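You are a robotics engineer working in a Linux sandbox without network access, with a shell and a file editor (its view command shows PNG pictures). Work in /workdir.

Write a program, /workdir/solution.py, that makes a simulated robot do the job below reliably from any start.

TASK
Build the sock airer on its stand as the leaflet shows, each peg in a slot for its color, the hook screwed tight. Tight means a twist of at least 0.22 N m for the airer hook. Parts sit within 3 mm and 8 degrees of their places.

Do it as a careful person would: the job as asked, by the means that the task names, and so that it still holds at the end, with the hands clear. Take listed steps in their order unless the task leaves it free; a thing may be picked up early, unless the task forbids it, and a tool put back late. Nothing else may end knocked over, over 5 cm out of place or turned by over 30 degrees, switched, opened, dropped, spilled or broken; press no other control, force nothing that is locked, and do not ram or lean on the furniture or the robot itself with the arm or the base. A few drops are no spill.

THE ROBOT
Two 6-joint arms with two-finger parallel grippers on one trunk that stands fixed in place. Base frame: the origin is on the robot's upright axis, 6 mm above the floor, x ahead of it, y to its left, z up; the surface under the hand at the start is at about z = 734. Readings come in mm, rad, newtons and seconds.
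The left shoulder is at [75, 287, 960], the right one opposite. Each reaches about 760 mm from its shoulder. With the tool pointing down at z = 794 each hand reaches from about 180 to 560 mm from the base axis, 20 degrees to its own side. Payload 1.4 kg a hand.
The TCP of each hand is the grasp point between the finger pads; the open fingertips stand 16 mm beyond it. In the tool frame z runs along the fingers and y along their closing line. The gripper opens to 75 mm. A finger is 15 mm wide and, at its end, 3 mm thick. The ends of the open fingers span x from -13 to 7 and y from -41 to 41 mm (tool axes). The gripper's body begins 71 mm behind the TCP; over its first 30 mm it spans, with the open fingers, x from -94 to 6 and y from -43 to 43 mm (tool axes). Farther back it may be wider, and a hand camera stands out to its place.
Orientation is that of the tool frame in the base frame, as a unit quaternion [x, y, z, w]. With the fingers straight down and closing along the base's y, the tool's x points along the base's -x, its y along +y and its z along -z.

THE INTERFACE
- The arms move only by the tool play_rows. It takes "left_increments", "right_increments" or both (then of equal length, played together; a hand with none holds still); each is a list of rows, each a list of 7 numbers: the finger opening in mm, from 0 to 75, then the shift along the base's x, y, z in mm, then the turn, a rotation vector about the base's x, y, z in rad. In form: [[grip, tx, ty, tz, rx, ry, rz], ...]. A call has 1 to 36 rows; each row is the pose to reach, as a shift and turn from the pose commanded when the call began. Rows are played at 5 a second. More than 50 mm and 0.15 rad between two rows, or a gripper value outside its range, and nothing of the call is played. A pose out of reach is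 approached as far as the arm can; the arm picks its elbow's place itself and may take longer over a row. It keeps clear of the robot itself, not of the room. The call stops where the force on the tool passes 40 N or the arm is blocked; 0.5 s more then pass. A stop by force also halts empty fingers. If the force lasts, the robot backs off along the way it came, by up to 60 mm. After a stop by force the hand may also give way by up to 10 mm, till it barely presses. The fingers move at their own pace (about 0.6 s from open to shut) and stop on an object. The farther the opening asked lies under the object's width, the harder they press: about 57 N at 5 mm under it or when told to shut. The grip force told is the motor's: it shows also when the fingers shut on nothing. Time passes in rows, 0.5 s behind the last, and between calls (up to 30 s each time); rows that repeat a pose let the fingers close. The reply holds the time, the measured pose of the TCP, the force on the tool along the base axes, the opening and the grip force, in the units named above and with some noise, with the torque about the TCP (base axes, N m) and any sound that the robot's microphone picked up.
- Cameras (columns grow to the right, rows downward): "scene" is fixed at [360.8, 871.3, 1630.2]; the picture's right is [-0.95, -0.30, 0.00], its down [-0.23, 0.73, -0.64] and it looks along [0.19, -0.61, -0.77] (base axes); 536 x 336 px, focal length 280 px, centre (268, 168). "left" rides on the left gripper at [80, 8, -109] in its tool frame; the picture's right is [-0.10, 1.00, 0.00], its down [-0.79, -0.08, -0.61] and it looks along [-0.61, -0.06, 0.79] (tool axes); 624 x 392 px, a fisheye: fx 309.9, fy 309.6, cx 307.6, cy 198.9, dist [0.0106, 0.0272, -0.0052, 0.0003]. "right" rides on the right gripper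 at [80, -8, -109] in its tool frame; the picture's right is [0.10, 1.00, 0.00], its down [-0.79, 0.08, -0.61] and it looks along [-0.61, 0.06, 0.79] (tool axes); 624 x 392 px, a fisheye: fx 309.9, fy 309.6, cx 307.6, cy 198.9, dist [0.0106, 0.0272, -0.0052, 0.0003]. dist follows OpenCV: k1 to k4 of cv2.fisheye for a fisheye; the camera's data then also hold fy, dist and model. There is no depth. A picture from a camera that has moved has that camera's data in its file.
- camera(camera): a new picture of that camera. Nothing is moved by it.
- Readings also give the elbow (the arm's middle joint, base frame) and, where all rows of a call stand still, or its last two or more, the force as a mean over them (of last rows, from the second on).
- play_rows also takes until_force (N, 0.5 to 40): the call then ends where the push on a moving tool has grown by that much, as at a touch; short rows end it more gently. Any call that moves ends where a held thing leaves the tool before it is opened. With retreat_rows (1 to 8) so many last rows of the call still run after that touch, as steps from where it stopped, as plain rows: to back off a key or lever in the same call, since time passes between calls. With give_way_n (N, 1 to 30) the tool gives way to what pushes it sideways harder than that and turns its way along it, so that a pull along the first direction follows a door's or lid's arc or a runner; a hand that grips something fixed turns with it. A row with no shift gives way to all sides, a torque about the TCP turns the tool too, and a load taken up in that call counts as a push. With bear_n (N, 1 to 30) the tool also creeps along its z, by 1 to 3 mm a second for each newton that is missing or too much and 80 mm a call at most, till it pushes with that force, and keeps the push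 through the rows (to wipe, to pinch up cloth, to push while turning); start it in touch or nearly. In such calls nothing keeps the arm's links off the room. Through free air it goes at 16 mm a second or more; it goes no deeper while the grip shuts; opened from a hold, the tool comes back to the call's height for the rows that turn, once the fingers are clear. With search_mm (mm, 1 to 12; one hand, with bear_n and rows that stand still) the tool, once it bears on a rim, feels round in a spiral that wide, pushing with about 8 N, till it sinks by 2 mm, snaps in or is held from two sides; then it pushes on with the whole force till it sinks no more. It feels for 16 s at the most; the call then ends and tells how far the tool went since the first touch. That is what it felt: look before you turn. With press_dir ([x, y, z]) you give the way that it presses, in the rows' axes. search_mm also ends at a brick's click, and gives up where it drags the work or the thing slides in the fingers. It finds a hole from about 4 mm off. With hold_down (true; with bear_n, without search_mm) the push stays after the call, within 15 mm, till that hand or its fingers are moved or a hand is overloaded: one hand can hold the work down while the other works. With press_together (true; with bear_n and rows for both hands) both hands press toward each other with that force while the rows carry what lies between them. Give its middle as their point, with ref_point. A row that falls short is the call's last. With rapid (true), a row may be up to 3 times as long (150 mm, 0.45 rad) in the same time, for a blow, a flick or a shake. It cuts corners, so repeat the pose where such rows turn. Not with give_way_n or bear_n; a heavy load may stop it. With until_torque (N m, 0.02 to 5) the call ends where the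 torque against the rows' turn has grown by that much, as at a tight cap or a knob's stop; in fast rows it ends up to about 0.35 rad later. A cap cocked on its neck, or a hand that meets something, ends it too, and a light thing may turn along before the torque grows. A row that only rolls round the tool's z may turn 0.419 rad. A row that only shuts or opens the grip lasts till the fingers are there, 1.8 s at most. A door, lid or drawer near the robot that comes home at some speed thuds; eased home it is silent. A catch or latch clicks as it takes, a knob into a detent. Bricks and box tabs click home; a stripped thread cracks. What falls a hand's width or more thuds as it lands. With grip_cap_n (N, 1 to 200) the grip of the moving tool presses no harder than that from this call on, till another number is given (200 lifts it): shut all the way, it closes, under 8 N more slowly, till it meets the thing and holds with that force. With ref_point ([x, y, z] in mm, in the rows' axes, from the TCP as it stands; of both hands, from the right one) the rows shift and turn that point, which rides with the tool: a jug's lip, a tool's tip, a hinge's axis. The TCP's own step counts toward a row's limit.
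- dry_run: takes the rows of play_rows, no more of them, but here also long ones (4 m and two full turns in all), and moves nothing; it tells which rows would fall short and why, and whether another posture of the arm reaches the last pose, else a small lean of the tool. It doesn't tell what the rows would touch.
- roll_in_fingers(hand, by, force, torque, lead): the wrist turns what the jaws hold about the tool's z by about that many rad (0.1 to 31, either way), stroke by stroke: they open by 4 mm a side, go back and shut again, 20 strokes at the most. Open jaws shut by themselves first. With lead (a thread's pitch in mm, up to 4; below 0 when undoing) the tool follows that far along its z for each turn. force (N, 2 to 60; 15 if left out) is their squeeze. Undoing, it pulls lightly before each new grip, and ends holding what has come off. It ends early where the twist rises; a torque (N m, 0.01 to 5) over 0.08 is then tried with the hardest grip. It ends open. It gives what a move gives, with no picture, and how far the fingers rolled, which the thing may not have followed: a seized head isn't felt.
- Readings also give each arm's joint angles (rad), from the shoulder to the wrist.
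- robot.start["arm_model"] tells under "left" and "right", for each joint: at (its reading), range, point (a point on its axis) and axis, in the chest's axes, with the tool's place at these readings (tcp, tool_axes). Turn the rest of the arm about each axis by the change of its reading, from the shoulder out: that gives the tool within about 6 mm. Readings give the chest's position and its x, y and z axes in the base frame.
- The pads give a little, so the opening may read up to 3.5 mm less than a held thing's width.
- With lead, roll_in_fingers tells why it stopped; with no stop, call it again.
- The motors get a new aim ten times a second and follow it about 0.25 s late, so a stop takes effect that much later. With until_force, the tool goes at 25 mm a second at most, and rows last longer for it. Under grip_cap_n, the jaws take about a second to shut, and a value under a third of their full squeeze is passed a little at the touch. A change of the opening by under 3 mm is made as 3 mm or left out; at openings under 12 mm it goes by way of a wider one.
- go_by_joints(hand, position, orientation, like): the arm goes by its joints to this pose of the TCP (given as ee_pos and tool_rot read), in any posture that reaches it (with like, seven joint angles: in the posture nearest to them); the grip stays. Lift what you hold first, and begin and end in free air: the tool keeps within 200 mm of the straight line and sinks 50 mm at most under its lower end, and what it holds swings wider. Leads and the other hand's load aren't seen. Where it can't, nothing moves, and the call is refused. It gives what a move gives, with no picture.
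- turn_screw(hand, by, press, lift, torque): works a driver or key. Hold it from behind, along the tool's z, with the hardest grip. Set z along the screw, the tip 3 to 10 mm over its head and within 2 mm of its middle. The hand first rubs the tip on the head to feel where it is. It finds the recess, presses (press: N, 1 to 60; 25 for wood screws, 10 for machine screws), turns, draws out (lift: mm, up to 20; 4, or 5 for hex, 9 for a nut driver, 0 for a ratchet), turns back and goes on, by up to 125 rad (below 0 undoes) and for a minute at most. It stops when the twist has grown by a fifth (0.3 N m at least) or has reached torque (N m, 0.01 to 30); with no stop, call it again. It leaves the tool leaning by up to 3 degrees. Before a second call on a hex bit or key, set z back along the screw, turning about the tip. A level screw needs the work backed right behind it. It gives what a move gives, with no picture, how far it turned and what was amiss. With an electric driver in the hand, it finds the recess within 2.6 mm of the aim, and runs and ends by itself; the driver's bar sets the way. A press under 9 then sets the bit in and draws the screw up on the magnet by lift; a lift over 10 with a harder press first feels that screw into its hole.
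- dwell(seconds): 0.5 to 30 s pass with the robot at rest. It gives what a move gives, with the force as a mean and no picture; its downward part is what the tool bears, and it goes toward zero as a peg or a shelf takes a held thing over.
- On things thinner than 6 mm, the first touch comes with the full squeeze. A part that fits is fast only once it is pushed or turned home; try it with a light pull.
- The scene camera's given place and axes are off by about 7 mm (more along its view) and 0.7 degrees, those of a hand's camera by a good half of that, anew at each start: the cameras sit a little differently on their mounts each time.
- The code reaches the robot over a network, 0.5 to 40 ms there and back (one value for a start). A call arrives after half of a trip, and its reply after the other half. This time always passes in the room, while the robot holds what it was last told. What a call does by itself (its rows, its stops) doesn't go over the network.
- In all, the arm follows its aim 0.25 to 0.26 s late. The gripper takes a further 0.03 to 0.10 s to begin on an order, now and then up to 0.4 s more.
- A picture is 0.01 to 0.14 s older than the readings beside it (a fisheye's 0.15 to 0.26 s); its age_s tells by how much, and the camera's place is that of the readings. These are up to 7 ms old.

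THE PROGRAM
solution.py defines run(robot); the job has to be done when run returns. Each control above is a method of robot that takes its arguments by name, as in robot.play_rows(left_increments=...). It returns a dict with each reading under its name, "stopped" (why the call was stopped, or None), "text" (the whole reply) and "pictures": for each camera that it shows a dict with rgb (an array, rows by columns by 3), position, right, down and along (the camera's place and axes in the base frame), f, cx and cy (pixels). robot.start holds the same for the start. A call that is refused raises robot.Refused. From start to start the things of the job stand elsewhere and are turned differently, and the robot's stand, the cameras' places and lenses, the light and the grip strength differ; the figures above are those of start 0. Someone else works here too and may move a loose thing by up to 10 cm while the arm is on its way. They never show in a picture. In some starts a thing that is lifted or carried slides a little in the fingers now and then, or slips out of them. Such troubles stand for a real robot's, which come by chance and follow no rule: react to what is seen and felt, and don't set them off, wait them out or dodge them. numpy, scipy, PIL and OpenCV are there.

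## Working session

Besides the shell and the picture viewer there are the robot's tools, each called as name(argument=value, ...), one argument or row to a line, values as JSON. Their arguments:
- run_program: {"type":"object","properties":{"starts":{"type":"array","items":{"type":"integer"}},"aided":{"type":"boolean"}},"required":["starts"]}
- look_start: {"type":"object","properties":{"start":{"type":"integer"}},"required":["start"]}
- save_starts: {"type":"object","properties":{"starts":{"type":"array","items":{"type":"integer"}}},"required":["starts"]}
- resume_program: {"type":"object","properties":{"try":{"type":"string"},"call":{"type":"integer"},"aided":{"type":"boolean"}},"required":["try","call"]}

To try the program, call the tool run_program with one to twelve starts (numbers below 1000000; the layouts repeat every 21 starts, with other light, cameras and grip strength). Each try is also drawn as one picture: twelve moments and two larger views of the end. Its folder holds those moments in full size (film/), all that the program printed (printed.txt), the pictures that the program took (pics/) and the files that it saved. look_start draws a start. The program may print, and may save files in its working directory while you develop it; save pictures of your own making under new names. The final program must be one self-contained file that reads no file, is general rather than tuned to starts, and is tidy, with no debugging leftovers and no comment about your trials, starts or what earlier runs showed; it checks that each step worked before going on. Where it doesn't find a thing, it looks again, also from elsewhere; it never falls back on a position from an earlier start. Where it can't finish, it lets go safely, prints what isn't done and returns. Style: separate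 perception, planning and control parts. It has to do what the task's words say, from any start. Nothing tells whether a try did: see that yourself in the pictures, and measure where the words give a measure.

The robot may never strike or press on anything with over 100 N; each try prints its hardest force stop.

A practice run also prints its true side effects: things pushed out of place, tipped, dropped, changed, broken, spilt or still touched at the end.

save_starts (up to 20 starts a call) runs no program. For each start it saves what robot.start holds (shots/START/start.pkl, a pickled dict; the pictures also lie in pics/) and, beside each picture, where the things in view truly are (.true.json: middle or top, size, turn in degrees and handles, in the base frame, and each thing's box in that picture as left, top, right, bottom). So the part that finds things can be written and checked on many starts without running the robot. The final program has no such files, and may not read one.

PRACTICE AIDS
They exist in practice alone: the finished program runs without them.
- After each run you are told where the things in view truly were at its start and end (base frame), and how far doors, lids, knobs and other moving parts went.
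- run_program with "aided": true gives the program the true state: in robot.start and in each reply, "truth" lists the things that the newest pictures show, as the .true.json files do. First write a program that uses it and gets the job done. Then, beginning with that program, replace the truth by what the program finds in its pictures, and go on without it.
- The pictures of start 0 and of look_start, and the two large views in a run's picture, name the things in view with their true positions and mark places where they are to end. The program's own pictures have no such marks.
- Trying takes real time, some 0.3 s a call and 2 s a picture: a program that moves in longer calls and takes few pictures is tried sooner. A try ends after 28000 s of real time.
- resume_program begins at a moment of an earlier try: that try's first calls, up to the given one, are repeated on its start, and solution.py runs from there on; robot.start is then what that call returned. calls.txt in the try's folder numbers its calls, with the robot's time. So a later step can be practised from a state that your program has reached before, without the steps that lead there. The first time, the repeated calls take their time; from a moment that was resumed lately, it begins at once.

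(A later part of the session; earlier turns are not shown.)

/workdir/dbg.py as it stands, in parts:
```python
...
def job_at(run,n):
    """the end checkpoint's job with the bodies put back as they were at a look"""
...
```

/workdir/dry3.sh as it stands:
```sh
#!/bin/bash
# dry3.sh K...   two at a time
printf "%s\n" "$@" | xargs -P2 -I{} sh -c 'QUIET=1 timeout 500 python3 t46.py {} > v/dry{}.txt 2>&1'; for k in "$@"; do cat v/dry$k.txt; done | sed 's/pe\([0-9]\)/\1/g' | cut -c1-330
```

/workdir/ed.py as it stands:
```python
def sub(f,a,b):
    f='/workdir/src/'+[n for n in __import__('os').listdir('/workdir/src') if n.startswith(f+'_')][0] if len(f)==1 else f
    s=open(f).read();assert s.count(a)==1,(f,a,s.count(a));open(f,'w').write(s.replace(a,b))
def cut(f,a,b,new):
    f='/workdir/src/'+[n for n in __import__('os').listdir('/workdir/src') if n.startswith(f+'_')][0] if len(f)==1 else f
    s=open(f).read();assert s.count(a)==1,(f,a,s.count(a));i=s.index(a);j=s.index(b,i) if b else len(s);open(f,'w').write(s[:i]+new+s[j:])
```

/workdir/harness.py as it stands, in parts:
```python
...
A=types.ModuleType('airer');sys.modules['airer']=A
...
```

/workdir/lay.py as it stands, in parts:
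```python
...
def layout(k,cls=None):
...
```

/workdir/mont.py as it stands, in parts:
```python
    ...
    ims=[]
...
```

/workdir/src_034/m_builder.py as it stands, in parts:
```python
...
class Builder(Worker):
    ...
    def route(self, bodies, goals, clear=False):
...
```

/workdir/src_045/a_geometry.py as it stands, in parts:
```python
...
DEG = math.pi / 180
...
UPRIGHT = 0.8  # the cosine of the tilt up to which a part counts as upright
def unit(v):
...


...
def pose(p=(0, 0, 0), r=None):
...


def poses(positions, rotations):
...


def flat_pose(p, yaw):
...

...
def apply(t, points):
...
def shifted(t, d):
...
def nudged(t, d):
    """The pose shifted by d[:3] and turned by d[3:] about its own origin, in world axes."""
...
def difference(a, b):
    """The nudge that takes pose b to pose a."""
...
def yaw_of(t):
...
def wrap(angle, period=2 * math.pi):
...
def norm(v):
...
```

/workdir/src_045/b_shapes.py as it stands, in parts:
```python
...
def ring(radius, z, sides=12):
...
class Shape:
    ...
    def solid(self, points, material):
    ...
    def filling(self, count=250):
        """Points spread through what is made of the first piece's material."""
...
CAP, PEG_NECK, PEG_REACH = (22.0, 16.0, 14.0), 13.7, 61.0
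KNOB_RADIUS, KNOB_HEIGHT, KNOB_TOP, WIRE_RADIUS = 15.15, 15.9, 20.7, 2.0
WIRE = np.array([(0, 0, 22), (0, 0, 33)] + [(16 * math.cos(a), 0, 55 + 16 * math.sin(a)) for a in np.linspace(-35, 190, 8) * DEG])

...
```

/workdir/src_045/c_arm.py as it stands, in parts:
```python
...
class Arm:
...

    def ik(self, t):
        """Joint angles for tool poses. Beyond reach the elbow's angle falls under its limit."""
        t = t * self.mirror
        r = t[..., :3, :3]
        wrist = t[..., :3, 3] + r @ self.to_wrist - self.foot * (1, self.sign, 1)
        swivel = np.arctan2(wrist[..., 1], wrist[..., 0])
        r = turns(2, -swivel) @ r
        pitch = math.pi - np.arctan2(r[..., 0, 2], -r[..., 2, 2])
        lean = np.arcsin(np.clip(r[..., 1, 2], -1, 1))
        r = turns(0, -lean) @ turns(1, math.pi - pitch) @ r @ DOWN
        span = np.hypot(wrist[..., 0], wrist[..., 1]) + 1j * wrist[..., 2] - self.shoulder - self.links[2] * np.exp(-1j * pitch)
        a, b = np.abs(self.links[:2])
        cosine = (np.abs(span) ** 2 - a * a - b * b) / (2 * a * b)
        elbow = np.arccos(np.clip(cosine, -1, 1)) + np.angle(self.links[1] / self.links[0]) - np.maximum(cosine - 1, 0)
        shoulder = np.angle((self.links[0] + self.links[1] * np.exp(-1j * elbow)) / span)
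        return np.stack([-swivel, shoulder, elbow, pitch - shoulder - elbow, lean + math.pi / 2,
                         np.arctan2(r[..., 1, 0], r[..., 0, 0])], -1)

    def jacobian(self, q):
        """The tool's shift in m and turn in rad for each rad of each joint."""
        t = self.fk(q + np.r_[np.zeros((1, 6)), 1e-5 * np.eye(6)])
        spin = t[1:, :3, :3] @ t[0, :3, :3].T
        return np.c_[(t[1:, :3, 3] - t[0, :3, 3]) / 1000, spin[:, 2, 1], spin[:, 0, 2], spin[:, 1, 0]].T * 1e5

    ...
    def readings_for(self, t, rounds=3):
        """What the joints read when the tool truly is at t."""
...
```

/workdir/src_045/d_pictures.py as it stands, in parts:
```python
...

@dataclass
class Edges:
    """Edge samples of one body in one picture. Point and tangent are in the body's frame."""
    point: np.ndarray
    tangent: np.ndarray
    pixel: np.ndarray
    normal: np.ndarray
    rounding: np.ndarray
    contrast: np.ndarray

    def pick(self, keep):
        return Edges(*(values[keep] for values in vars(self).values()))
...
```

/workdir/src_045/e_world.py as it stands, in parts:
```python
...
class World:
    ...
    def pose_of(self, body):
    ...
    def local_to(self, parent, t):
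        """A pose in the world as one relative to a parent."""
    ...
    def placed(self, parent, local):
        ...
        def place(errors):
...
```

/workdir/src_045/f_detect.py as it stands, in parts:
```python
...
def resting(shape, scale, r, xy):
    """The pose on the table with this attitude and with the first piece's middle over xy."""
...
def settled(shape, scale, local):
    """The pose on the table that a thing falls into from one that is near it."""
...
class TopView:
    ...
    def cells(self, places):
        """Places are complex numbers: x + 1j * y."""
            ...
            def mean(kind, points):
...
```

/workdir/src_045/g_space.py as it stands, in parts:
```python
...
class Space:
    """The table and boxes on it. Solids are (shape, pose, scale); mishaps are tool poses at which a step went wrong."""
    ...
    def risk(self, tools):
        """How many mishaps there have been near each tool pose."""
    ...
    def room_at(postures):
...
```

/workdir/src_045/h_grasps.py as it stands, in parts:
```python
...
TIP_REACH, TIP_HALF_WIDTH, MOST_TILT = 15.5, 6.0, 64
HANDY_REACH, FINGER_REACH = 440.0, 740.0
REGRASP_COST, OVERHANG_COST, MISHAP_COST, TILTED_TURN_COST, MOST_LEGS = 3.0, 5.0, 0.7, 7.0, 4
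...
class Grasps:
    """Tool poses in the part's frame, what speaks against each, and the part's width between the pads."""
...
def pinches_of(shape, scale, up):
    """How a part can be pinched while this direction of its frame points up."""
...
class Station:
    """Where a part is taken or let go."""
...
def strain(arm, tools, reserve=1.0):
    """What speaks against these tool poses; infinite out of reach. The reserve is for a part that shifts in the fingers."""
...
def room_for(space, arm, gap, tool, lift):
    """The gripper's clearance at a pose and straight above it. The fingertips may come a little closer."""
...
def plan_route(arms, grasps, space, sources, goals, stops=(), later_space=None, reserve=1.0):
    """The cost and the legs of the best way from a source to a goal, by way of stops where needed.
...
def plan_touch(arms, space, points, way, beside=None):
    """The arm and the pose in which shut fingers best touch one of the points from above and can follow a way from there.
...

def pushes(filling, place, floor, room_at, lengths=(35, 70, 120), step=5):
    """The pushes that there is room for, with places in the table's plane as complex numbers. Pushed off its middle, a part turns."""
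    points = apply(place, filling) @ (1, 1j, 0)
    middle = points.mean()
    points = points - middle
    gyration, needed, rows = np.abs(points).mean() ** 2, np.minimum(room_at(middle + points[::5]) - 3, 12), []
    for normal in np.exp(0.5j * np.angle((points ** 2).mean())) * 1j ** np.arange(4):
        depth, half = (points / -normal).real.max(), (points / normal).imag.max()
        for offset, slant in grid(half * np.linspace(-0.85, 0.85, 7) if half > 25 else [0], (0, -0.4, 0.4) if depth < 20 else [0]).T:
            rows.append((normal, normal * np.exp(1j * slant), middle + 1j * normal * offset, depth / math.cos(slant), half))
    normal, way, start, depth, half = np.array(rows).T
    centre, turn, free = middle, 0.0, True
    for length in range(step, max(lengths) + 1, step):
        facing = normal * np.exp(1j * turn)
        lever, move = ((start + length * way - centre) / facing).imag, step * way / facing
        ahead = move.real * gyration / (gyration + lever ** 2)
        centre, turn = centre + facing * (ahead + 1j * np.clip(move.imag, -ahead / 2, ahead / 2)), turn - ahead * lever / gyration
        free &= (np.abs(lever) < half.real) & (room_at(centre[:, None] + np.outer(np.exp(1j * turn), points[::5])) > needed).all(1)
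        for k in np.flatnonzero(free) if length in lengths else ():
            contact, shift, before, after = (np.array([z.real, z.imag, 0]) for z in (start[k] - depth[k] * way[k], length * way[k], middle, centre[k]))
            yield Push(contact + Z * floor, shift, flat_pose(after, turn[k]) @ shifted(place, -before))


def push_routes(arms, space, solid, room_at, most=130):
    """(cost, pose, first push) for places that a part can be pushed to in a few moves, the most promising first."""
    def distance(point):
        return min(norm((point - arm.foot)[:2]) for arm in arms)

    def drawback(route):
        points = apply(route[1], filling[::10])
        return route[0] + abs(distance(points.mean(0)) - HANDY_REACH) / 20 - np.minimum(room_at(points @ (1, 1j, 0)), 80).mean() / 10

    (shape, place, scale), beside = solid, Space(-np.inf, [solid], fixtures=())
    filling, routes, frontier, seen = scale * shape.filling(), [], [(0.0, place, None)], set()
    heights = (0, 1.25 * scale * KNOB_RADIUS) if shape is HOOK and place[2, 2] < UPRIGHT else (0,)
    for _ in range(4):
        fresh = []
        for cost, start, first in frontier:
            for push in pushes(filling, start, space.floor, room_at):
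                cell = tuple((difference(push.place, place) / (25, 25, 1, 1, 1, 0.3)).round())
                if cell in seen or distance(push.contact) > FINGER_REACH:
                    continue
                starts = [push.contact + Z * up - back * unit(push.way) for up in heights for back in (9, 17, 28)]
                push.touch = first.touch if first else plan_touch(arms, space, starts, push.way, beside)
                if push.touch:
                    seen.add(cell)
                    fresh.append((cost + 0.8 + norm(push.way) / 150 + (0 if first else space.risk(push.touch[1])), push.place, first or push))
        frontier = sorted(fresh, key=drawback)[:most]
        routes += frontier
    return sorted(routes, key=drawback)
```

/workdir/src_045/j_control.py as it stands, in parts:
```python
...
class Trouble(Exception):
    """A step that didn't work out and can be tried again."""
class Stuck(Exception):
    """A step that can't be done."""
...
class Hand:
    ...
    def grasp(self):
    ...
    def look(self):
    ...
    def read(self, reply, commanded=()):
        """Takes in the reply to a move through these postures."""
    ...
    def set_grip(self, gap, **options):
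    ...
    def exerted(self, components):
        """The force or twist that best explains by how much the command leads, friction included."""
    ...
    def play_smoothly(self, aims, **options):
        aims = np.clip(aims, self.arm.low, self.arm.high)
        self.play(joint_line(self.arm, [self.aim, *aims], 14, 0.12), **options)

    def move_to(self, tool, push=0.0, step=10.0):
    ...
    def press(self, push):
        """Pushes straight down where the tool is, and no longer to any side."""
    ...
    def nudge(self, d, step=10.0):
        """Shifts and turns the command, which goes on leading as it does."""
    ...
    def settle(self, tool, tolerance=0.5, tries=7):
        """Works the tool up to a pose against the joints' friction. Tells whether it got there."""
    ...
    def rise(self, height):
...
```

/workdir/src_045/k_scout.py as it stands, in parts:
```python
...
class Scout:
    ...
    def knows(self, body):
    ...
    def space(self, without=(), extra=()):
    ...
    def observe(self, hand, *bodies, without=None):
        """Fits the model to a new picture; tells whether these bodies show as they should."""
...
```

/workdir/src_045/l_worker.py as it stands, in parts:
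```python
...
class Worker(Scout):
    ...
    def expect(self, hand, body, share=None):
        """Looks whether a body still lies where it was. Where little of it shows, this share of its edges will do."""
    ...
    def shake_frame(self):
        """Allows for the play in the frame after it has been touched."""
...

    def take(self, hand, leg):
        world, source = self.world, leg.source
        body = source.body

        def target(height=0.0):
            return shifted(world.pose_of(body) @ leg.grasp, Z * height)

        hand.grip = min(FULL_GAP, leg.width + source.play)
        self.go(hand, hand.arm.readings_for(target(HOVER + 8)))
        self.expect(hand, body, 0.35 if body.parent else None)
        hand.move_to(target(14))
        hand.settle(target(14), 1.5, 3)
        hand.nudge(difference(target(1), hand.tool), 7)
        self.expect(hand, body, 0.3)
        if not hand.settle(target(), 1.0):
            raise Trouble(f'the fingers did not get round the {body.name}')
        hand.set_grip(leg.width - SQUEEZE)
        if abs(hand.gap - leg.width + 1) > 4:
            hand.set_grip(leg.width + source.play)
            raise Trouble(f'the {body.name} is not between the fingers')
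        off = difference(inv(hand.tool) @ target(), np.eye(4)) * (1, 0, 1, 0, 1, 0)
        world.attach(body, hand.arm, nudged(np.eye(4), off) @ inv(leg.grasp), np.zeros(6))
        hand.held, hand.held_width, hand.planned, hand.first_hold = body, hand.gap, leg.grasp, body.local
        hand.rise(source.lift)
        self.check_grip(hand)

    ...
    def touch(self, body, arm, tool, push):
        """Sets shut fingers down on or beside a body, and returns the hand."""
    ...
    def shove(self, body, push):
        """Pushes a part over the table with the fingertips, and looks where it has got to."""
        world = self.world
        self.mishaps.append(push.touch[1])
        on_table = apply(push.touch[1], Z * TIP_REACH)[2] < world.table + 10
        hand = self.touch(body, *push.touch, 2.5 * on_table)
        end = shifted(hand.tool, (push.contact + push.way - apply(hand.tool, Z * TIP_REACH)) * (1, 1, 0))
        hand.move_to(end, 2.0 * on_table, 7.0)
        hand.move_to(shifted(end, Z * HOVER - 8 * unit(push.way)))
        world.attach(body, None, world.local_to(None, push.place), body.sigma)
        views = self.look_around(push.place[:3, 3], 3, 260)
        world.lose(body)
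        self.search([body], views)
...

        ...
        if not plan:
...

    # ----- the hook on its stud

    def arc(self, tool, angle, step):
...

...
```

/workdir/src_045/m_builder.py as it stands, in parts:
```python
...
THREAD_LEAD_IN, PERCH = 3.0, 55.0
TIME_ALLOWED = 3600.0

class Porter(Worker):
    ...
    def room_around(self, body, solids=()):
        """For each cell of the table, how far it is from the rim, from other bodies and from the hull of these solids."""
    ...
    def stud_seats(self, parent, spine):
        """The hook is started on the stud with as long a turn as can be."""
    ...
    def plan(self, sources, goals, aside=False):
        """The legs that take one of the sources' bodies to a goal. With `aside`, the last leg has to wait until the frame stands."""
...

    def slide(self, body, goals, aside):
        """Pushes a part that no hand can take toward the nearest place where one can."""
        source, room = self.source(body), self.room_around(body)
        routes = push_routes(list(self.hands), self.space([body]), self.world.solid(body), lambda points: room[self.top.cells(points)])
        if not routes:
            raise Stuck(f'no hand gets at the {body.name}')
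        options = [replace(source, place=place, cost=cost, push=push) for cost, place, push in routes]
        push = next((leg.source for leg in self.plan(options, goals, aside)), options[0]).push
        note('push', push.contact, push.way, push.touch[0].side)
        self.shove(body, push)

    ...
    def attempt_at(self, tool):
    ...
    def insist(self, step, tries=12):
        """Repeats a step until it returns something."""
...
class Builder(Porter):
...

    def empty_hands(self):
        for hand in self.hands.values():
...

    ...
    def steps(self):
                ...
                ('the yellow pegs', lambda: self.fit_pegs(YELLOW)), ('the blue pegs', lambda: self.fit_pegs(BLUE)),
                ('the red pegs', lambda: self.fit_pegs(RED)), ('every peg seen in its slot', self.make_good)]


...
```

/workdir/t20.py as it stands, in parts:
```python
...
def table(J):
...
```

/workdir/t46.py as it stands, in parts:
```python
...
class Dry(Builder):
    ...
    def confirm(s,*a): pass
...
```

```bash
cd /workdir && grep -n "ELBOW_MIN\|least_elbow" src/*.py && sed -n 55,93p src/e_world.py && cat t46.py && cat drops.py
```

```text
src/c_arm.py:7:ELBOW_MIN = 0.2
src/c_arm.py:58:        self.low[2] = ELBOW_MIN
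src/g_space.py:118:def viewpoints(arm, lens, point, distance, roll=None, least_elbow=0.6):
src/g_space.py:129:    return q[(arm.slack(q) > 0.1) & (q[:, 2] > least_elbow) & (arm.self_room(q) > 40)]
src/h_grasps.py:103:    within = (slack > 0.02 + 0.04 * reserve) & (q[..., 2] > ELBOW_MIN + 0.18 * reserve) & (wrist > 170) & (room > 17 + 8 * reserve)
src/k_scout.py:244:        options = viewpoints(arm, hand.lens, apply(world.pose_of(self.stand), Z * POST_TOP / 2), 170, least_elbow=0.45)
        self.cov = np.diag(self.sigma ** 2)
        self.set_state(np.r_[np.zeros(2 * n), 1.0, table_guess])

    def set_state(self, x):
        self.x = x
        self.scale, self.table = x[self.SCALE], x[self.HEIGHT]
        for arm, block in self.blocks.items():
            arm.errors = x[block]

    # ----- bodies

    def declare(self, name, shape):
        """A body that has no place yet."""
        body = Body(name, shape, slice(len(self.x), len(self.x) + 6))
        self.set_state(np.r_[self.x, np.zeros(6)])
        self.cov = np.pad(self.cov, (0, 6))
        return body

    def attach(self, body, parent, local, sigma):
        """Gives a body a new place, forgetting what was known of the old one."""
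        body.parent, body.local, body.sigma = parent, np.array(local), sigma
        self.cov[body.block] = 0
        self.cov[:, body.block] = 0
        self.loosen(body, sigma)
        if body not in self.bodies:
            self.bodies.append(body)

    def loosen(self, body, sigma):
        self.cov[body.block, body.block] += np.diag(sigma ** 2)

    def lose(self, body):
        if body in self.bodies:
            body.last_place = self.pose_of(body)[:3, 3]
            self.bodies.remove(body)

    def local_pose(self, body):
        d = self.x[body.block]
        return body.local @ pose(d[:3], rot(d[3:]))

"""offline dry run of the plans, with teleporting hands"""
from t20 import *
import sys,traceback
class Dry(Builder):
    def take(s,h,leg):
        b=leg.source.body;s.world.postures[h.arm]=Posture(h.arm.readings_for(shifted(leg.source.place,Z*leg.source.lift)@leg.grasp),np.zeros(6),leg.width)
        s.world.attach(b,h.arm,inv(leg.grasp),np.zeros(6));h.held,h.held_width,h.planned=b,leg.width,leg.grasp;b.local=nudged(np.eye(4),s.rng.normal(size=6)*(1.5,0,1.5,0,.03,0)*(b in s.pegs))@b.local;h.grip=leg.width
        s.out.append(h.side[0]+b.name[:2]+'%d'%(np.degrees(np.arccos(-(leg.source.place@leg.grasp)[2,2]))+.5)+('x' if b in s.pegs and leg.width>19*s.world.scale else ''))
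    def put(s,h,g):
        if not find_way(h.arm,h.q,h.arm.readings_for(shifted(g.place,Z*g.lift)@inv(h.held.local)),s.space(),s.balls(h)): s.out[-1]+='NOWAY'
    def let_go(s,h,g):
        b,h.held=h.held,None
        s.out[-1]+='_' if g.parent is None else 'R' if g.parent is s.rack else 'T%d'%(g.turn/DEG) if g.turn else '^%.1f'%g.cost if g.cost else ''
        s.world.attach(b,g.parent,settled(b.shape,s.world.scale,g.local) if g.parent is None else g.local,SEATED)
    def shove(s,b,p):
        s.out.append('PUSH%s(%d,%d)%s%d'%(b.name[:2],*p.way[:2],p.touch[0].side[0],np.degrees(np.arccos(-p.touch[1][2,2]))));s.mishaps.append(p.touch[1])
        b.local=s.world.local_to(None,nudged(p.place,s.rng.normal(size=6)*(4,4,0,0,0,.08)))
    def stroke(s,h,g,w,lo,hi):
        s.out.append('screw %s%d/%d'%(h.side[0],np.degrees(np.arccos(-g[2,2])),(hi-lo)/DEG));s.hook.local=HOOK_SEAT@flat_pose((0,0,0),s.yaw);h.rise=lambda *a:None;return True
    def press_home(s,peg):
        p=plan_touch(list(s.hands),s.space([peg]),[apply(s.world.pose_of(peg),Z*CAP[2]*s.world.scale)],-Z*s.pride(peg));s.out[-1]+='P%s%d'%(p[0].side[0],np.degrees(np.arccos(-p[1][2,2]))) if p else 'NOPRESS'
        peg.local=s.slot_of(peg)
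    def open_slots(s): return sum(not s.peg_in(p,l) or s.pride(s.peg_in(p,l))>2.5 for p,l,c in s.slots() if c)
    def confirm(s,*a): pass
if __name__=='__main__':
  if len(sys.argv)!=2 or os.environ.get("QUIET"): A.note=lambda *a:None
  for k in map(int,sys.argv[1:] or range(21)):
    J,W=layout(k,Dry);table(J);J.out=[];J.rng=np.random.default_rng(k);J.yaw=k;t=time.time()
    for name,step in J.steps()[1:]:
        try: step();J.out.append('|')
        except Stuck as e: J.out.append('STUCK %s'%e)
    print(k,'%.0fs'%(time.time()-t),*J.out,flush=True)
from exp import *
import traceback
def drop_test(J,rob,plan,seed=0):
    W=J.world;rng=np.random.default_rng(seed)
    for kind,where in plan:
        loose=[p for p in J.pegs if J.knows(p) and p.parent is J.rack]
        b={'peg':loose[rng.integers(len(loose))],'bar':J.bars[rng.integers(3)],'cover':J.cover,'spine':J.spine,'hook':J.hook}[kind]
        if not J.knows(b): continue
        goals=(lambda:[s for s in J.spare_slots() if s.parent is J.rack]) if kind=='peg' else lambda:J.stops(b,[np.eye(3) if kind!='hook' else lying(HOOK,70*DEG)])
        def deliver(hand,goal):
            del J.deliver
            for _ in range(400):
                p={'rack':apply(W.pose_of(J.rack),np.r_[rng.uniform(-90,90,2),0]),'stand':apply(W.pose_of(J.stand),np.r_[rng.uniform(-70,70,2),0]),'frame':apply(W.pose_of(J.stand),np.r_[rng.uniform(-120,120,2),0]),'table':apply(J.bench(),np.r_[rng.uniform(-300,-120),rng.uniform(-100,60),0])}[where]
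                t=W.pose_of(b);t=nudged(t,np.r_[(p-t[:3,3])[:2],W.table+(185 if kind=='peg' else 135)-t[2,3],Z*rng.uniform(-1.5,1.5)])@inv(b.local)
                if np.isfinite(strain(hand.arm,t[None]))[0] and J.space().clearance(t,J.balls(hand))>15: J.go(hand,hand.arm.readings_for(t));break
            hand.held=None;W.lose(b);hand.set_grip(hand.held_width+8);raise Trouble('dropped %s over %s %s'%(kind,where,b.last_place))
        J.deliver=deliver
        try: J.insist(lambda:J.advance([b],goals),7);A.print('recovered')
        except Stuck as e: A.print('STUCK',e);J.empty_hands()
        except Exception: log(traceback.format_exc());print('exc');J.empty_hands()
        J.__dict__.pop('deliver',0)
```

```bash
cd /workdir && python3 - <<'E'
from ed import *
sub('c',"ELBOW_MIN = 0.2\n","ELBOW_MIN, ELBOW_BENT = 0.2, 0.4  # near the straight elbow, the joints don't follow a pose well\n")
sub('c','''    def ik(self, t):
        """Joint angles for tool poses. Beyond reach the elbow's angle falls under its limit."""''','''    def ik(self, t, least_elbow=-np.inf):
        """Joint angles for tool poses. Beyond reach the elbow's angle falls under its limit."""''')
sub('c',"        shoulder = np.angle((self.links[0]","        elbow = np.maximum(elbow, least_elbow)\n        shoulder = np.angle((self.links[0]")
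sub('c','''    def jacobian(self, q):''','''    def bent(self, q):
        """The postures, with the tool pulled in a little where the arm is stretched."""
        return np.where(q[..., 2:3] < ELBOW_BENT, self.ik(self.fk(q), ELBOW_BENT), q)

    def jacobian(self, q):''')
sub('j',"aims = np.clip(aims, self.arm.low, self.arm.high)","aims = np.clip(self.arm.bent(aims), self.arm.low, self.arm.high)")
sub('h',"ELBOW_MIN + 0.18 * reserve","ELBOW_BENT + 0.12 * reserve")
sub('h',"def push_routes(arms, space, solid, room_at, most=130):","def push_routes(arms, space, solid, room_at, moves, most=130):")
sub('h',"in a few moves, the most","in so many moves, the most")
sub('h',"    heights = (0, 1.25 * scale * KNOB_RADIUS) if shape is HOOK and place[2, 2] < UPRIGHT else (0,)\n    for _ in range(4):",
"    heights = scale * np.array((0,) if shape is not HOOK else (5,) if place[2, 2] > UPRIGHT else (8, 14, 19))\n    for _ in range(moves):")
cut('m',"    def slide(self","        note('push'",'''    def slide(self, body, goals, aside):
        """Pushes a part that no hand can take toward a place where one can. The hook rolls as it likes, and is just brought nearer."""
        source, room, moves = self.source(body), self.room_around(body), 1 if body is self.hook else 4
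        routes = push_routes(list(self.hands), self.space([body]), self.world.solid(body), lambda points: room[self.top.cells(points)], moves)
        if not routes:
            raise Stuck(f'no hand gets at the {body.name}')
        options = [replace(source, place=place, cost=cost, push=push) for cost, place, push in routes]
        legs = self.plan(options, goals, aside) if moves > 1 else []
        push = (legs[0].source if legs else options[0]).push
''')
sub('l',"on_table = apply(push.touch[1], Z * TIP_REACH)[2] < world.table + 10","on_table = body is not self.hook")
cut('l',"    def take(self, hand, leg):","        hand.set_grip(leg.width - SQUEEZE)",'''    def reach_round(self, hand, body, target, gap):
        """Brings the open fingers down round a body. The function `target` gives the tool's pose anew after each look."""
        hand.grip = min(FULL_GAP, gap)
        self.go(hand, hand.arm.readings_for(shifted(target(), Z * (HOVER + 8))))
        self.expect(hand, body, 0.35 if body.parent else None)
        hand.move_to(shifted(target(), 14 * Z))
        hand.settle(shifted(target(), 14 * Z), 1.5, 3)
        hand.nudge(difference(shifted(target(), Z), hand.tool), 7)
        self.expect(hand, body, 0.3)
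        if not hand.settle(target(), 1.0):
            raise Trouble(f'the fingers did not get round the {body.name}')

    def take(self, hand, leg):
        world, source = self.world, leg.source
        body = source.body

        def target():
            return world.pose_of(body) @ leg.grasp

        self.reach_round(hand, body, target, leg.width + source.play)
''')
sub('l','''    # ----- the hook on its stud
''','''    def guide(self, leg):
        """Shifts a part within its play, between fingers that just fit round it."""
        hand, body, goal = self.hands[leg.arm], leg.source.body, leg.goal

        def target():
            return self.world.placed(goal.parent, goal.local) @ leg.grasp

        self.reach_round(hand, body, target, leg.width + goal.play)
        hand.set_grip(leg.width + 0.5)
        hand.settle(target(), 0.4)
        note('guided', difference(hand.tool, target())[:3], hand.gap - leg.width, hand.exerted([0, 1, 2]))
        hand.press(0.0)
        hand.set_grip(leg.width + goal.play)
        hand.rise(HOVER + 8)
        self.shake_frame()
        self.observe(hand, body)

    # ----- the hook on its stud
''')
sub('m','''    def empty_hands(self):''','''    def square_bar(self, bar):
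        """Turns a bar to the middle of its play in the notch, if the pegs have left it askew. Tells whether it is there."""
        world, askew = self.world, wrap(yaw_of(bar.local) - math.pi / 2, math.pi)
        note('askew %.2f' % (askew / DEG))
        if abs(askew) < SQUARE_TOLERANCE:
            return True
        square = bar.local @ flat_pose((0, 0, 0), -askew)
        station = Station(self.spine, square, world.placed(self.spine, square), play=2 * JAW_PLAY, body=bar)
        grasps = Grasps.of([one for one in pinches_of(BAR, world.scale, Z) if abs(one[0][0, 3]) > 0.8 * OUTER_SLOT * world.scale])
        legs = plan_route(list(self.hands), grasps, self.space([bar]), [station], [station])[1]
        if not legs or not self.knows(bar):
            raise Stuck('no hand gets at it')
        with self.attempt_at(station.place @ legs[0].grasp):
            self.guide(legs[0])
        return False

    def square_bars(self):
        for bar in 2 * self.bars:
            try:
                self.insist(lambda: self.square_bar(bar), 4)
            except Stuck as reason:
                print(f'A cross bar is left a little askew: {reason}')

    def empty_hands(self):''')
sub('m',"TIME_ALLOWED = 3600.0","SQUARE_TOLERANCE = 0.6 * DEG\nTIME_ALLOWED = 3600.0")
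sub('m',"('every peg seen in its slot', self.make_good)]","('every peg seen in its slot', self.make_good),\n                ('the cross bars set square', self.square_bars)]")
sub('/workdir/t46.py',"    def confirm(s,*a): pass","""    def confirm(s,*a): pass
    def square_bars(s):
        for b in s.bars: b.local=b.local@flat_pose((0,0,0),0.04)
        Builder.square_bars(s)
    def guide(s,leg): leg.source.body.local=leg.goal.local;s.out.append('G%s%d/%d'%(leg.arm.side[0],np.degrees(np.arccos(-leg.grasp[2,2])),leg.grasp[0,3]))""")
E
grep -n "^def wrap" -A4 src/a_geometry.py; time ./dry3.sh 14 0 5 16
```

```text
90:def wrap(angle, period=2 * math.pi):
91-    return (angle + period / 2) % period - period / 2
92-
93-
94-def norm(v):
14 88s PUSHho(-34,-5)r53 PUSHho(-33,-8)r47 PUSHho(12,-68)r42 PUSHho(7,-34)r31 PUSHho(-8,33)r31 PUSHho(6,-34)r31 PUSHho(-33,-9)r36 PUSHho(25,-65)r26 PUSHho(-16,30)r36 rho30_ | lsp48 | lcr32 lcr32 lcr48 | rco48^6.0 lco56 | rho44T70 screw l48/132 | l56^3.1Pl34 l36 r22R r52^2.3Pr46 r45 r33 r20xR l36 | l56^3.1Pl46 r60^3.1Pr64 r11R l4
0 26s lho13_ rco24_ | lsp16_ rsp48 | lcr32 lcr32 lcr40 | rco48 | lho44T135 screw l36/138 | l39^2.8Pl42 l48 r16R l36 l63 r17R l28 r36 | l52^2.8Pl52 l56^3.1Pr58 l52^2.8Pl46 l36 r68x r27 | r48 l51x | | Gl8/-99 Gl8/-99 Gl16/101 |
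5 45s lho52_ PUSHco(27,21)r52 PUSHco(27,21)r58 PUSHco(-107,53)r53 | lsp8 | lcr16 lcr16 lcr40 | rco48 | lho8T175 screw l12/191 | l25 l31 l25 l46 r35 r16R l20 | l33^3.1Pl34 l35 l46 l19 r23 l32 | r41 r17R l16 | | Gl24/99 Gl24/99 Gl24/-99 |
Leaving a slot for later: no hand gets the peg to its place
16 50s PUSHho(6,34)r59 lho44_ PUSHco(34,-6)r44 | lsp16_ rsp48 | lcr32 lcr40 lcr48 | rco48^6.0 rco56 | lho44T100 screw l48/120 | l40 r48 r49 r12R l64 r33 | l56^3.1Pl52 r11R l52^2.8Pl52 r57^3.1Pr58 r45 r20 r58x | r53 r20R l48x | r7R l48^3.1Pl47 | Gl16/97 Gr16/97 Gl8/95 |
real	2m1.640s
user	3m26.346s
sys	0m2.071s
```

```bash
cd /workdir && cat > t89.py <<'E'
from dbg import *
J=job_at('045_start14',63);W=J.world;space=J.space([J.hook]);room=J.room_around(J.hook)
att=[settled(HOOK,W.scale,pose(r=rot(Z*y*DEG)@rot(Y*math.pi/2)@rot(Z*math.pi/2)))[:3,:3] for y in range(0,360,40)]
G=Grasps.of(pinches_of(HOOK,W.scale,att[0][2]))
def ok(place):
    T=place@G.tools
    for arm in J.hands:
        c=np.maximum(strain(arm,T),strain(arm,shifted(T,Z*HOVER)));ks=np.argsort(c)[:np.isfinite(c).sum()]
        if any(room_for(space,arm,G.widths[k]+12,T[k],HOVER)>2 for k in ks[::1+len(ks)//12]): return True
    return False
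print('    ',*['%4d'%y for y in range(60,-260,-20)])
for x in range(740,440,-25):
    print(x,*['%4s'%(sum(ok(W.placed(None,resting(HOOK,W.scale,r,np.array([x,y],float)))) for r in att) if room[J.top.cells(np.array([x+1j*y]))][0]>18 else '#') for y in range(60,-260,-20)])
E
time python3 t89.py
```

```text
       60   40   20    0  -20  -40  -60  -80 -100 -120 -140 -160 -180 -200 -220 -240
740    0    0    0    0    0    0    0    2    1    2    1    0    0    1    0    0
715    2    0    0    0    2    2    2    4    3    3    3    2    2    1    1    1
690    4    2    1    4    3    5    4    3    1    4    2    2    1    0    0    1
665    3    0    2    3    5    5    4    3    4    3    0    1    0    0    0    0
640    0    0    0    2    4    5    6    6    2    0    0    0    0    0    1    0
615    #    #    #    #    4    7    8    8    5    1    #    #    #    #    #    #
590    #    #    #    #    6    7    9    7    5    #    #    #    #    #    #    #
565    #    #    #    #    7    9    9    9    7    #    #    #    #    #    #    #
540    #    #    #    #    9    9    9    9    9    #    #    #    #    #    #    #
515    9    9    9    9    9    9    9    9    9    #    #    #    #    #    #    #
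490    9    9    9    9    9    9    9    9    9    #    #    #    #    #    #    #
465    9    9    9    9    9    9    9    9    9    #    #    #    #    #    #    #
real	0m6.908s
user	0m6.724s
sys	0m0.100s
```

```bash
cd /workdir && cat > t90.py <<'E'
from dbg import *
for n in (63,82,121,133,168):
    J=job_at('045_start14',n);W=J.world;room=J.room_around(J.hook);t=time.time()
    R=push_routes(list(J.hands),J.space([J.hook]),W.solid(J.hook),lambda p:room[J.top.cells(p)],1)
    print(n,W.pose_of(J.hook)[:3,3],W.pose_of(J.hook)[:3,2],'%.1fs'%(time.time()-t),[('%d,%d'%tuple(p.way[:2]),p.touch[0].side[0],'h%.0f'%(apply(p.touch[1],Z*TIP_REACH)[2]-W.table)) for c,pl,p in R[:7]])
    print('    all',sorted({'%d,%d'%tuple(p.way[:2]) for p in pushes(W.scale*HOOK.filling(),W.pose_of(J.hook),W.table,lambda p:room[J.top.cells(p)]) if p.way[0]<-20}))
E
time python3 t90.py
```

```text
63 [740.  -97.8 760.3] [-0.1  1.  -0.2] 0.8s [('-34,-5', 'r', 'h21'), ('-19,118', 'r', 'h13'), ('11,-69', 'r', 'h13'), ('19,-118', 'r', 'h13'), ('-11,69', 'r', 'h13'), ('5,-34', 'r', 'h13'), ('-5,34', 'r', 'h13')]
    all ['-118,-19', '-34,-5', '-69,-11']
82 [ 702.6 -100.7  760.8] [-0.1  1.  -0.2] 1.0s [('-34,-4', 'r', 'h13'), ('8,-69', 'r', 'h12'), ('14,-119', 'r', 'h12'), ('-69,-8', 'r', 'h22'), ('4,-34', 'r', 'h12'), ('-8,69', 'r', 'h10'), ('-14,119', 'r', 'h19')]
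    all ['-34,-4', '-69,-8']
121 [692.4 -33.2 760.6] [-0.3  0.9 -0.1] 1.7s [('-65,-25', 'r', 'h22'), ('-32,-12', 'r', 'h22'), ('12,-32', 'r', 'h12'), ('-12,32', 'r', 'h12'), ('-25,65', 'r', 'h12'), ('32,12', 'r', 'h13'), ('43,-111', 'r', 'h22')]
    all ['-111,-43', '-25,65', '-32,-12', '-43,111', '-65,-25']
133 [699.9 -58.2 760.6] [ 0.7  0.7 -0.2] 1.1s [('-23,-26', 'r', 'h22'), ('-26,23', 'r', 'h13'), ('-52,46', 'r', 'h13'), ('23,26', 'r', 'h9'), ('26,-23', 'r', 'h13')]
    all ['-23,-26', '-26,23', '-46,-52', '-52,46', '-79,-89']
168 [693.5 -67.3 744.3] [ 0. -0.  1.] 1.1s [('-34,6', 'r', 'h9'), ('-20,28', 'r', 'h10'), ('-7,34', 'r', 'h9'), ('15,-68', 'r', 'h9'), ('6,34', 'r', 'h9'), ('7,-34', 'r', 'h7'), ('20,-28', 'r', 'h9')]
    all ['-117,-25', '-20,28', '-25,117', '-28,-20', '-34,-7', '-34,6', '-68,-15']
real	0m6.246s
user	0m6.152s
sys	0m0.084s
```

```bash
cd /workdir && python3 - <<'E'
from ed import *
sub('h',"def push_routes(arms, space, solid, room_at, moves, most=130):","def push_routes(arms, space, solid, room_at, most=130):")
sub('h',"in so many moves, the most","in a few moves, the most")
sub('h',"for _ in range(moves):","for _ in range(4):")
cut('m',"    def slide(self","        note('push'",'''    def slide(self, body, goals, aside):
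        """Pushes a part that no hand can take toward the nearest place where one can; the hook, which rolls about, toward the open."""
        source, room = self.source(body), self.room_around(body)
        routes = push_routes(list(self.hands), self.space([body]), self.world.solid(body), lambda points: room[self.top.cells(points)])
        if not routes:
            raise Stuck(f'no hand gets at the {body.name}')
        options = [replace(source, place=place, cost=cost, push=push) for cost, place, push in routes]
        legs = [] if body is self.hook else self.plan(options, goals, aside)
        push = (legs[0].source if legs else options[0]).push
''')
E
cat > t91.py <<'E'
"""how many noisy pushes until the hook can be taken"""
from dbg import *
A.note=lambda *a:None
def one(a):
    n,seed=a
    J=job_at('045_start14',n);W=J.world;rng=np.random.default_rng(seed);out=[];t=time.time()
    def shove(b,p):
        out.append('(%d,%d)%s'%(*p.way[:2],p.touch[0].side[0]));J.mishaps.append(p.touch[1])
        d=difference(p.place,W.pose_of(b))*rng.uniform(0.4,1)+rng.normal(size=6)*(8,8,0,0,0,.5)
        b.local=W.local_to(None,nudged(W.pose_of(b),d))
    J.shove=shove;goals=J.stud_seats(J.stand,SPINE_SEAT)
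    for k in range(12):
        legs=J.plan([J.source(J.hook)],goals,True)
        if legs: break
        try: J.slide(J.hook,goals,True)
        except Stuck as e: out.append('STUCK');break
    print(n,seed,'%.0fs'%(time.time()-t),*out,W.pose_of(J.hook)[:2,3],len(legs),flush=True)
import multiprocessing as mp
mp.Pool(2).map(one,[(n,s) for n in (63,133,168) for s in range(4)],1)
E
time python3 t91.py
```

```text
63 0 13s (-11,69)r (-50,48)r [682.   -8.4] 2
63 2 16s (-11,69)r (-119,0)r [679.9 -66.9] 3
63 1 38s (-11,69)r (-3,-34)r (-68,13)r (-6,-34)r (-32,13)r (-119,8)r (-28,-64)r [618.2 -92.1] 2
63 3 15s (-11,69)r (-46,52)r [684.7 -10.6] 3
133 0 16s (-52,46)r (-2,-34)r [650.1 -55.9] 3
133 1 15s (-52,46)r (-29,-18)r [653.5 -32.5] 2
133 3 10s (-52,46)r [655.9 -33.8] 3
133 2 16s (-52,46)r (-27,-21)r [657.1 -49.5] 3
168 0 5s (-7,34)r [686.6 -35.4] 2
168 1 8s (-7,34)r (-34,1)r [675.1 -36.9] 2
168 2 5s (-7,34)r [685.2 -51.5] 2
168 3 11s (-7,34)r (13,32)r (14,-31)r [670.6 -26.3] 2
real	1m29.661s
user	2m43.999s
sys	0m2.255s
```

```bash
cd /workdir && time ./dry3.sh 1 2 4 6 7 8 9 10 11 12 13 14 15 17 18 19 20 > /dev/null; for k in 1 2 4 6 7 8 9 10 11 12 13 14 15 17 18 19 20; do python3 - $k <<'E'
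import sys,re
s=open(f'/workdir/v/dry{sys.argv[1]}.txt').read()
print(sys.argv[1],'push',s.count('PUSH'),'stuck',re.findall('STUCK.{0,40}|Leaving|NOWAY|NOPRESS|askew|Trace',s),'regrasp',len(re.findall(r'\dx?R',s)),'proud',s.count('^'),s.split('|')[-2])
E
done
```

```text
1 push 0 stuck [] regrasp 2 proud 1  Gl8/97 Gl8/97 Gl8/97 
2 push 0 stuck [] regrasp 0 proud 0  Gl8/-94 Gl8/91 Gl8/-94 
4 push 0 stuck [] regrasp 1 proud 0  Gr24/-101 Gl8/107 Gl8/111 
6 push 0 stuck [] regrasp 1 proud 0  Gl8/89 Gl8/89 Gl8/89 
7 push 1 stuck [] regrasp 2 proud 0  Gl8/-95 Gl8/-95 Gl8/-95 
8 push 0 stuck [] regrasp 1 proud 0  Gl8/87 Gl8/-87 Gl8/-87 
9 push 0 stuck [] regrasp 1 proud 1  Gl8/-104 Gl8/-104 Gl8/-104 
10 push 1 stuck [] regrasp 2 proud 0  Gl32/-87 Gl32/87 Gl32/87 
11 push 0 stuck [] regrasp 1 proud 1  Gl8/89 Gl8/89 Gl8/89 
12 push 0 stuck [] regrasp 1 proud 3  Gl8/-95 Gl8/-95 Gl8/-95 
13 push 0 stuck ['Leaving'] regrasp 3 proud 6  Gr16/92 Gl16/-92 Gl8/90 
14 push 12 stuck ['STUCK no hand gets at the hook | | | | Gl8/10'] regrasp 0 proud 1  Gl8/102 Gl8/102 Gr16/104 
15 push 0 stuck [] regrasp 1 proud 0  Gr8/89 Gl8/89 Gl8/89 
17 push 0 stuck [] regrasp 0 proud 0  Gl8/-98 Gl8/98 Gl8/-98 
18 push 0 stuck [] regrasp 1 proud 1  Gl8/100 Gl8/100 Gl8/100 
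19 push 0 stuck [] regrasp 2 proud 2  Gl8/102 Gr8/-102 Gl8/102 
20 push 0 stuck [] regrasp 0 proud 0  Gl8/94 Gl8/94 Gl8/94 
real	5m5.753s
user	9m39.964s
sys	0m5.557s
```

```bash
cd /workdir && cat v/dry14.txt | cut -c1-700; cat t20.py | head -40; python3 - <<'E'
from t46 import *
J,W=layout(14,Dry);table(J);print(W.pose_of(J.hook)[:3,3],W.pose_of(J.hook)[:3,2],W.pose_of(J.rack)[:3,3],W.pose_of(J.stand)[:3,3])
from dbg import job_at
J=job_at('045_start14',63);W=J.world;print(W.pose_of(J.hook)[:3,3],W.pose_of(J.hook)[:3,2],W.pose_of(J.rack)[:3,3],W.pose_of(J.stand)[:3,3])
E
```

```text
14 85s PUSHho(-10,69)r59 PUSHho(8,-33)r64 PUSHho(-6,34)r53 PUSHho(7,-34)r64 PUSHho(-8,33)r53 PUSHho(6,-34)r64 PUSHho(-9,33)r53 PUSHho(12,-32)r59 PUSHho(-33,61)r59 PUSHho(29,19)r57 PUSHho(20,-28)l59 PUSHho(28,20)r59 | lsp48 | lcr32 lcr32 lcr48 | rco48^6.0 lco56 | STUCK no hand gets at the hook | | | | Gl8/102 Gl8/102 Gr16/104 |
from lay import *
def table(J):
    W=J.world;b=J.bench()
    J.top=TopView([],W.table);kit=np.vstack([apply(t,shape_balls(sh,s)[:,:3]) for sh,t,s in map(W.solid,W.bodies)]);kit=apply(inv(b),kit)
    J.table_top=J.top.region(apply(b,corners((kit[:,0].min()-80,min(-222,kit[:,1].min()-20),0),(max(640,kit[:,0].max()+140),max(130,kit[:,1].max()+15),1))))
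if __name__=='__main__':
  for k in map(int,sys.argv[1:]):
    J,W=layout(k,Builder);table(J);t=time.time();print(k,[b.name for b in W.bodies if b.name not in('peg','stand','rack') and J.in_the_way(b)])
    for b in J.bars:
        if J.in_the_way(b): J.route([b],J.seats(J.stand,SPINE_SEAT@BAR_SEATS[0],33),True)
    if J.in_the_way(J.cover): J.route([J.cover],J.seats(J.stand,SPINE_SEAT@COVER_SEAT,21),True)
    legs=J.route([J.hook],J.standing_stops(J.hook));print(time.time()-t)
    for l in legs or []: print([np.degrees(np.arccos(-(s.place@l.grasp)[2,2])).round() for s in (l.source,l.goal)],np.degrees(np.arccos(l.goal.local[2,2])))
[ 740.2 -106.6  756.7] [-0.1  1.  -0.2] [ 493.2 -240.   738.9] [576.2  85.1 738.5]
[740.  -97.8 760.3] [-0.1  1.  -0.2] [ 495.  -238.8  743.6] [574.6  86.7 743.2]
```

```bash
cd /workdir && grep -n "^def ring" -A3 src/a_geometry.py && grep -n "contact" src/*.py | cut -c1-170 && python3 - <<'E'
from ed import *
sub('b',"KNOB_RADIUS, KNOB_HEIGHT, KNOB_TOP, WIRE_RADIUS = 15.15, 15.9, 20.7, 2.0","KNOB_RADIUS, KNOB_HEIGHT, KNOB_TOP, WIRE_RADIUS, LOOP_HEIGHT = 15.15, 15.9, 20.7, 2.0, 55.0")
sub('b',"0, 55 + 16 * math.sin(a))","0, LOOP_HEIGHT + 16 * math.sin(a))")
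cut('h',"@dataclass\nclass Push:","def pushes(",'''@dataclass
class Push:
    """A fingertip's way over the table from where it meets a part, and the part's pose after it."""
    contact: np.ndarray
    way: np.ndarray
    place: np.ndarray
    in_loop: bool = False
    touch: tuple = None  # the arm and the tool's first pose


''')
cut('h',"def push_routes(",None,'''def tows(place, scale, floor, room_at):
    """The ways in which a fingertip in the lying hook's loop can draw it along. The knob trails behind."""
    loop, knob = (apply(place, Z * scale * height) * (1, 1, 0) + Z * floor for height in (LOOP_HEIGHT, KNOB_TOP / 2))
    for way in np.vstack([ring(length, 0) for length in PUSH_LENGTHS]):
        rooms = room_at(np.linspace([loop, knob], [loop + way, knob + way], 8) @ (1, 1j, 0))
        if (rooms > np.minimum(rooms[0] - 3, 30)).all():
            turn = np.angle((loop + way - knob) @ (1, 1j, 0) / ((loop - knob) @ (1, 1j, 0)))
            yield Push(loop, way, flat_pose(loop + way, turn) @ shifted(place, -loop), in_loop=True)


def push_routes(arms, space, solid, room_at, moves, most=130):
    """(cost, pose, first push) for places that a part can be pushed to in so many moves, the most promising first."""
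    def distance(point):
        return min(norm((point - arm.foot)[:2]) for arm in arms)

    def drawback(route):
        points = apply(route[1], filling[::10])
        return route[0] + abs(distance(points.mean(0)) - HANDY_REACH) / 20 - np.minimum(room_at(points @ (1, 1j, 0)), 80).mean() / 10

    def touch_for(push):
        if push.in_loop:
            return plan_touch(arms, space, [push.contact], push.way)
        starts = [push.contact + Z * up - back * unit(push.way) for up in heights for back in (9, 17, 28)]
        return plan_touch(arms, space, starts, push.way, Space(-np.inf, [solid], fixtures=()))

    shape, place, scale = solid
    filling, routes, frontier, seen = scale * shape.filling(), [], [(0.0, place, None)], set()
    has_loop = shape is HOOK and place[2, 2] < UPRIGHT
    heights = scale * np.array((8, 14, 19) if has_loop else (5,) if shape is HOOK else (0,))
    for _ in range(moves):
        fresh = []
        for cost, start, first in frontier:
            for push in (*(tows(start, scale, space.floor, room_at) if has_loop else ()), *pushes(filling, start, space.floor, room_at)):
                cell = tuple((difference(push.place, place) / (25, 25, 1, 1, 1, 0.3)).round())
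                if cell in seen or distance(push.contact) > FINGER_REACH:
                    continue
                push.touch = first.touch if first else touch_for(push)
                if push.touch:
                    seen.add(cell)
                    effort = 0.8 * (not push.in_loop) + norm(push.way) / 150 + (0 if first else space.risk(push.touch[1]))
                    fresh.append((cost + effort, push.place, first or push))
        frontier = sorted(fresh, key=drawback)[:most]
        routes += frontier
    return sorted(routes, key=drawback)
''')
sub('h',"def pushes(filling, place, floor, room_at, lengths=(35, 70, 120), step=5):","def pushes(filling, place, floor, room_at, step=5):")
sub('h',"range(step, max(lengths) + 1, step)","range(step, max(PUSH_LENGTHS) + 1, step)")
sub('h',"if length in lengths else","if length in PUSH_LENGTHS else")
sub('h',"HANDY_REACH, FINGER_REACH = 440.0, 740.0","HANDY_REACH, FINGER_REACH, PUSH_LENGTHS = 440.0, 740.0, (35, 70, 120)")
cut('m',"    def slide(self","        note('push'",'''    def slide(self, body, goals, aside):
        """Pushes a part that no hand can take toward a place where one can. The hook rolls as it likes, and is just brought nearer."""
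        source, room, moves = self.source(body), self.room_around(body), 1 if body is self.hook else 4
        routes = push_routes(list(self.hands), self.space([body]), self.world.solid(body), lambda points: room[self.top.cells(points)], moves)
        if not routes:
            raise Stuck(f'no hand gets at the {body.name}')
        options = [replace(source, place=place, cost=cost, push=push) for cost, place, push in routes]
        legs = self.plan(options, goals, aside) if moves > 1 else []
        push = (legs[0].source if legs else options[0]).push
''')
sub('m',"note('push', push.contact, push.way, push.touch[0].side)","note('push', push.contact, push.way, push.in_loop, push.touch[0].side)")
sub('l',"on_table = body is not self.hook","on_table = push.in_loop or body is not self.hook")
sub('/workdir/t91.py',"p.touch[0].side[0]));","p.touch[0].side[0]+'o'*p.in_loop));")
E
time python3 t91.py; ./dry3.sh 14 16 | cut -c1-260
```

```text
63 0 14s (-11,69)r (-50,48)r [682.   -8.4] 2
63 2 17s (-11,69)r (-119,0)r [679.9 -66.9] 3
63 1 40s (-11,69)r (-3,-34)r (-68,13)r (-6,-34)r (-32,13)r (-119,8)r (-28,-64)r [618.2 -92.1] 2
63 3 16s (-11,69)r (-46,52)r [684.7 -10.6] 3
133 0 19s (-52,46)r (-2,-34)r [650.1 -55.9] 3
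133 1 17s (-52,46)r (-29,-18)r [653.5 -32.5] 2
133 3 12s (-52,46)r [655.9 -33.8] 3
133 2 18s (-52,46)r (-27,-21)r [657.1 -49.5] 3
168 0 6s (-7,34)r [686.6 -35.4] 2
168 1 10s (-7,34)r (-34,1)r [675.1 -36.9] 2
168 2 6s (-7,34)r [685.2 -51.5] 2
168 3 13s (-7,34)r (13,32)r (14,-31)r [670.6 -26.3] 2
14 97s PUSHho(-10,69)r59 PUSHho(8,-33)r64 PUSHho(-6,34)r53 PUSHho(7,-34)r64 PUSHho(-8,33)r53 PUSHho(6,-34)r64 PUSHho(-9,33)r53 PUSHho(12,-32)r59 PUSHho(-33,61)r59 PUSHho(29,19)r57 PUSHho(20,-28)l59 PUSHho(28,20)r59 | lsp48 | lcr32 lcr32 lcr48 | rco48^6.0 lco56
Leaving a slot for later: no hand gets the peg to its place
16 61s PUSHho(6,34)r59 lho44_ PUSHco(34,-6)r44 | lsp16_ rsp48 | lcr32 lcr40 lcr48 | rco48^6.0 rco56 | lho44T100 screw l48/120 | l40 r48 r49 r12R l64 r33 | l56^3.1Pl52 r11R l52^2.8Pl52 r57^3.1Pr58 r45 r20 r58x | r53 r20R l48x | r7R l48^3.1Pl47 | Gl16/97 Gr16/97
real	1m41.043s
user	3m3.017s
sys	0m2.286s
```

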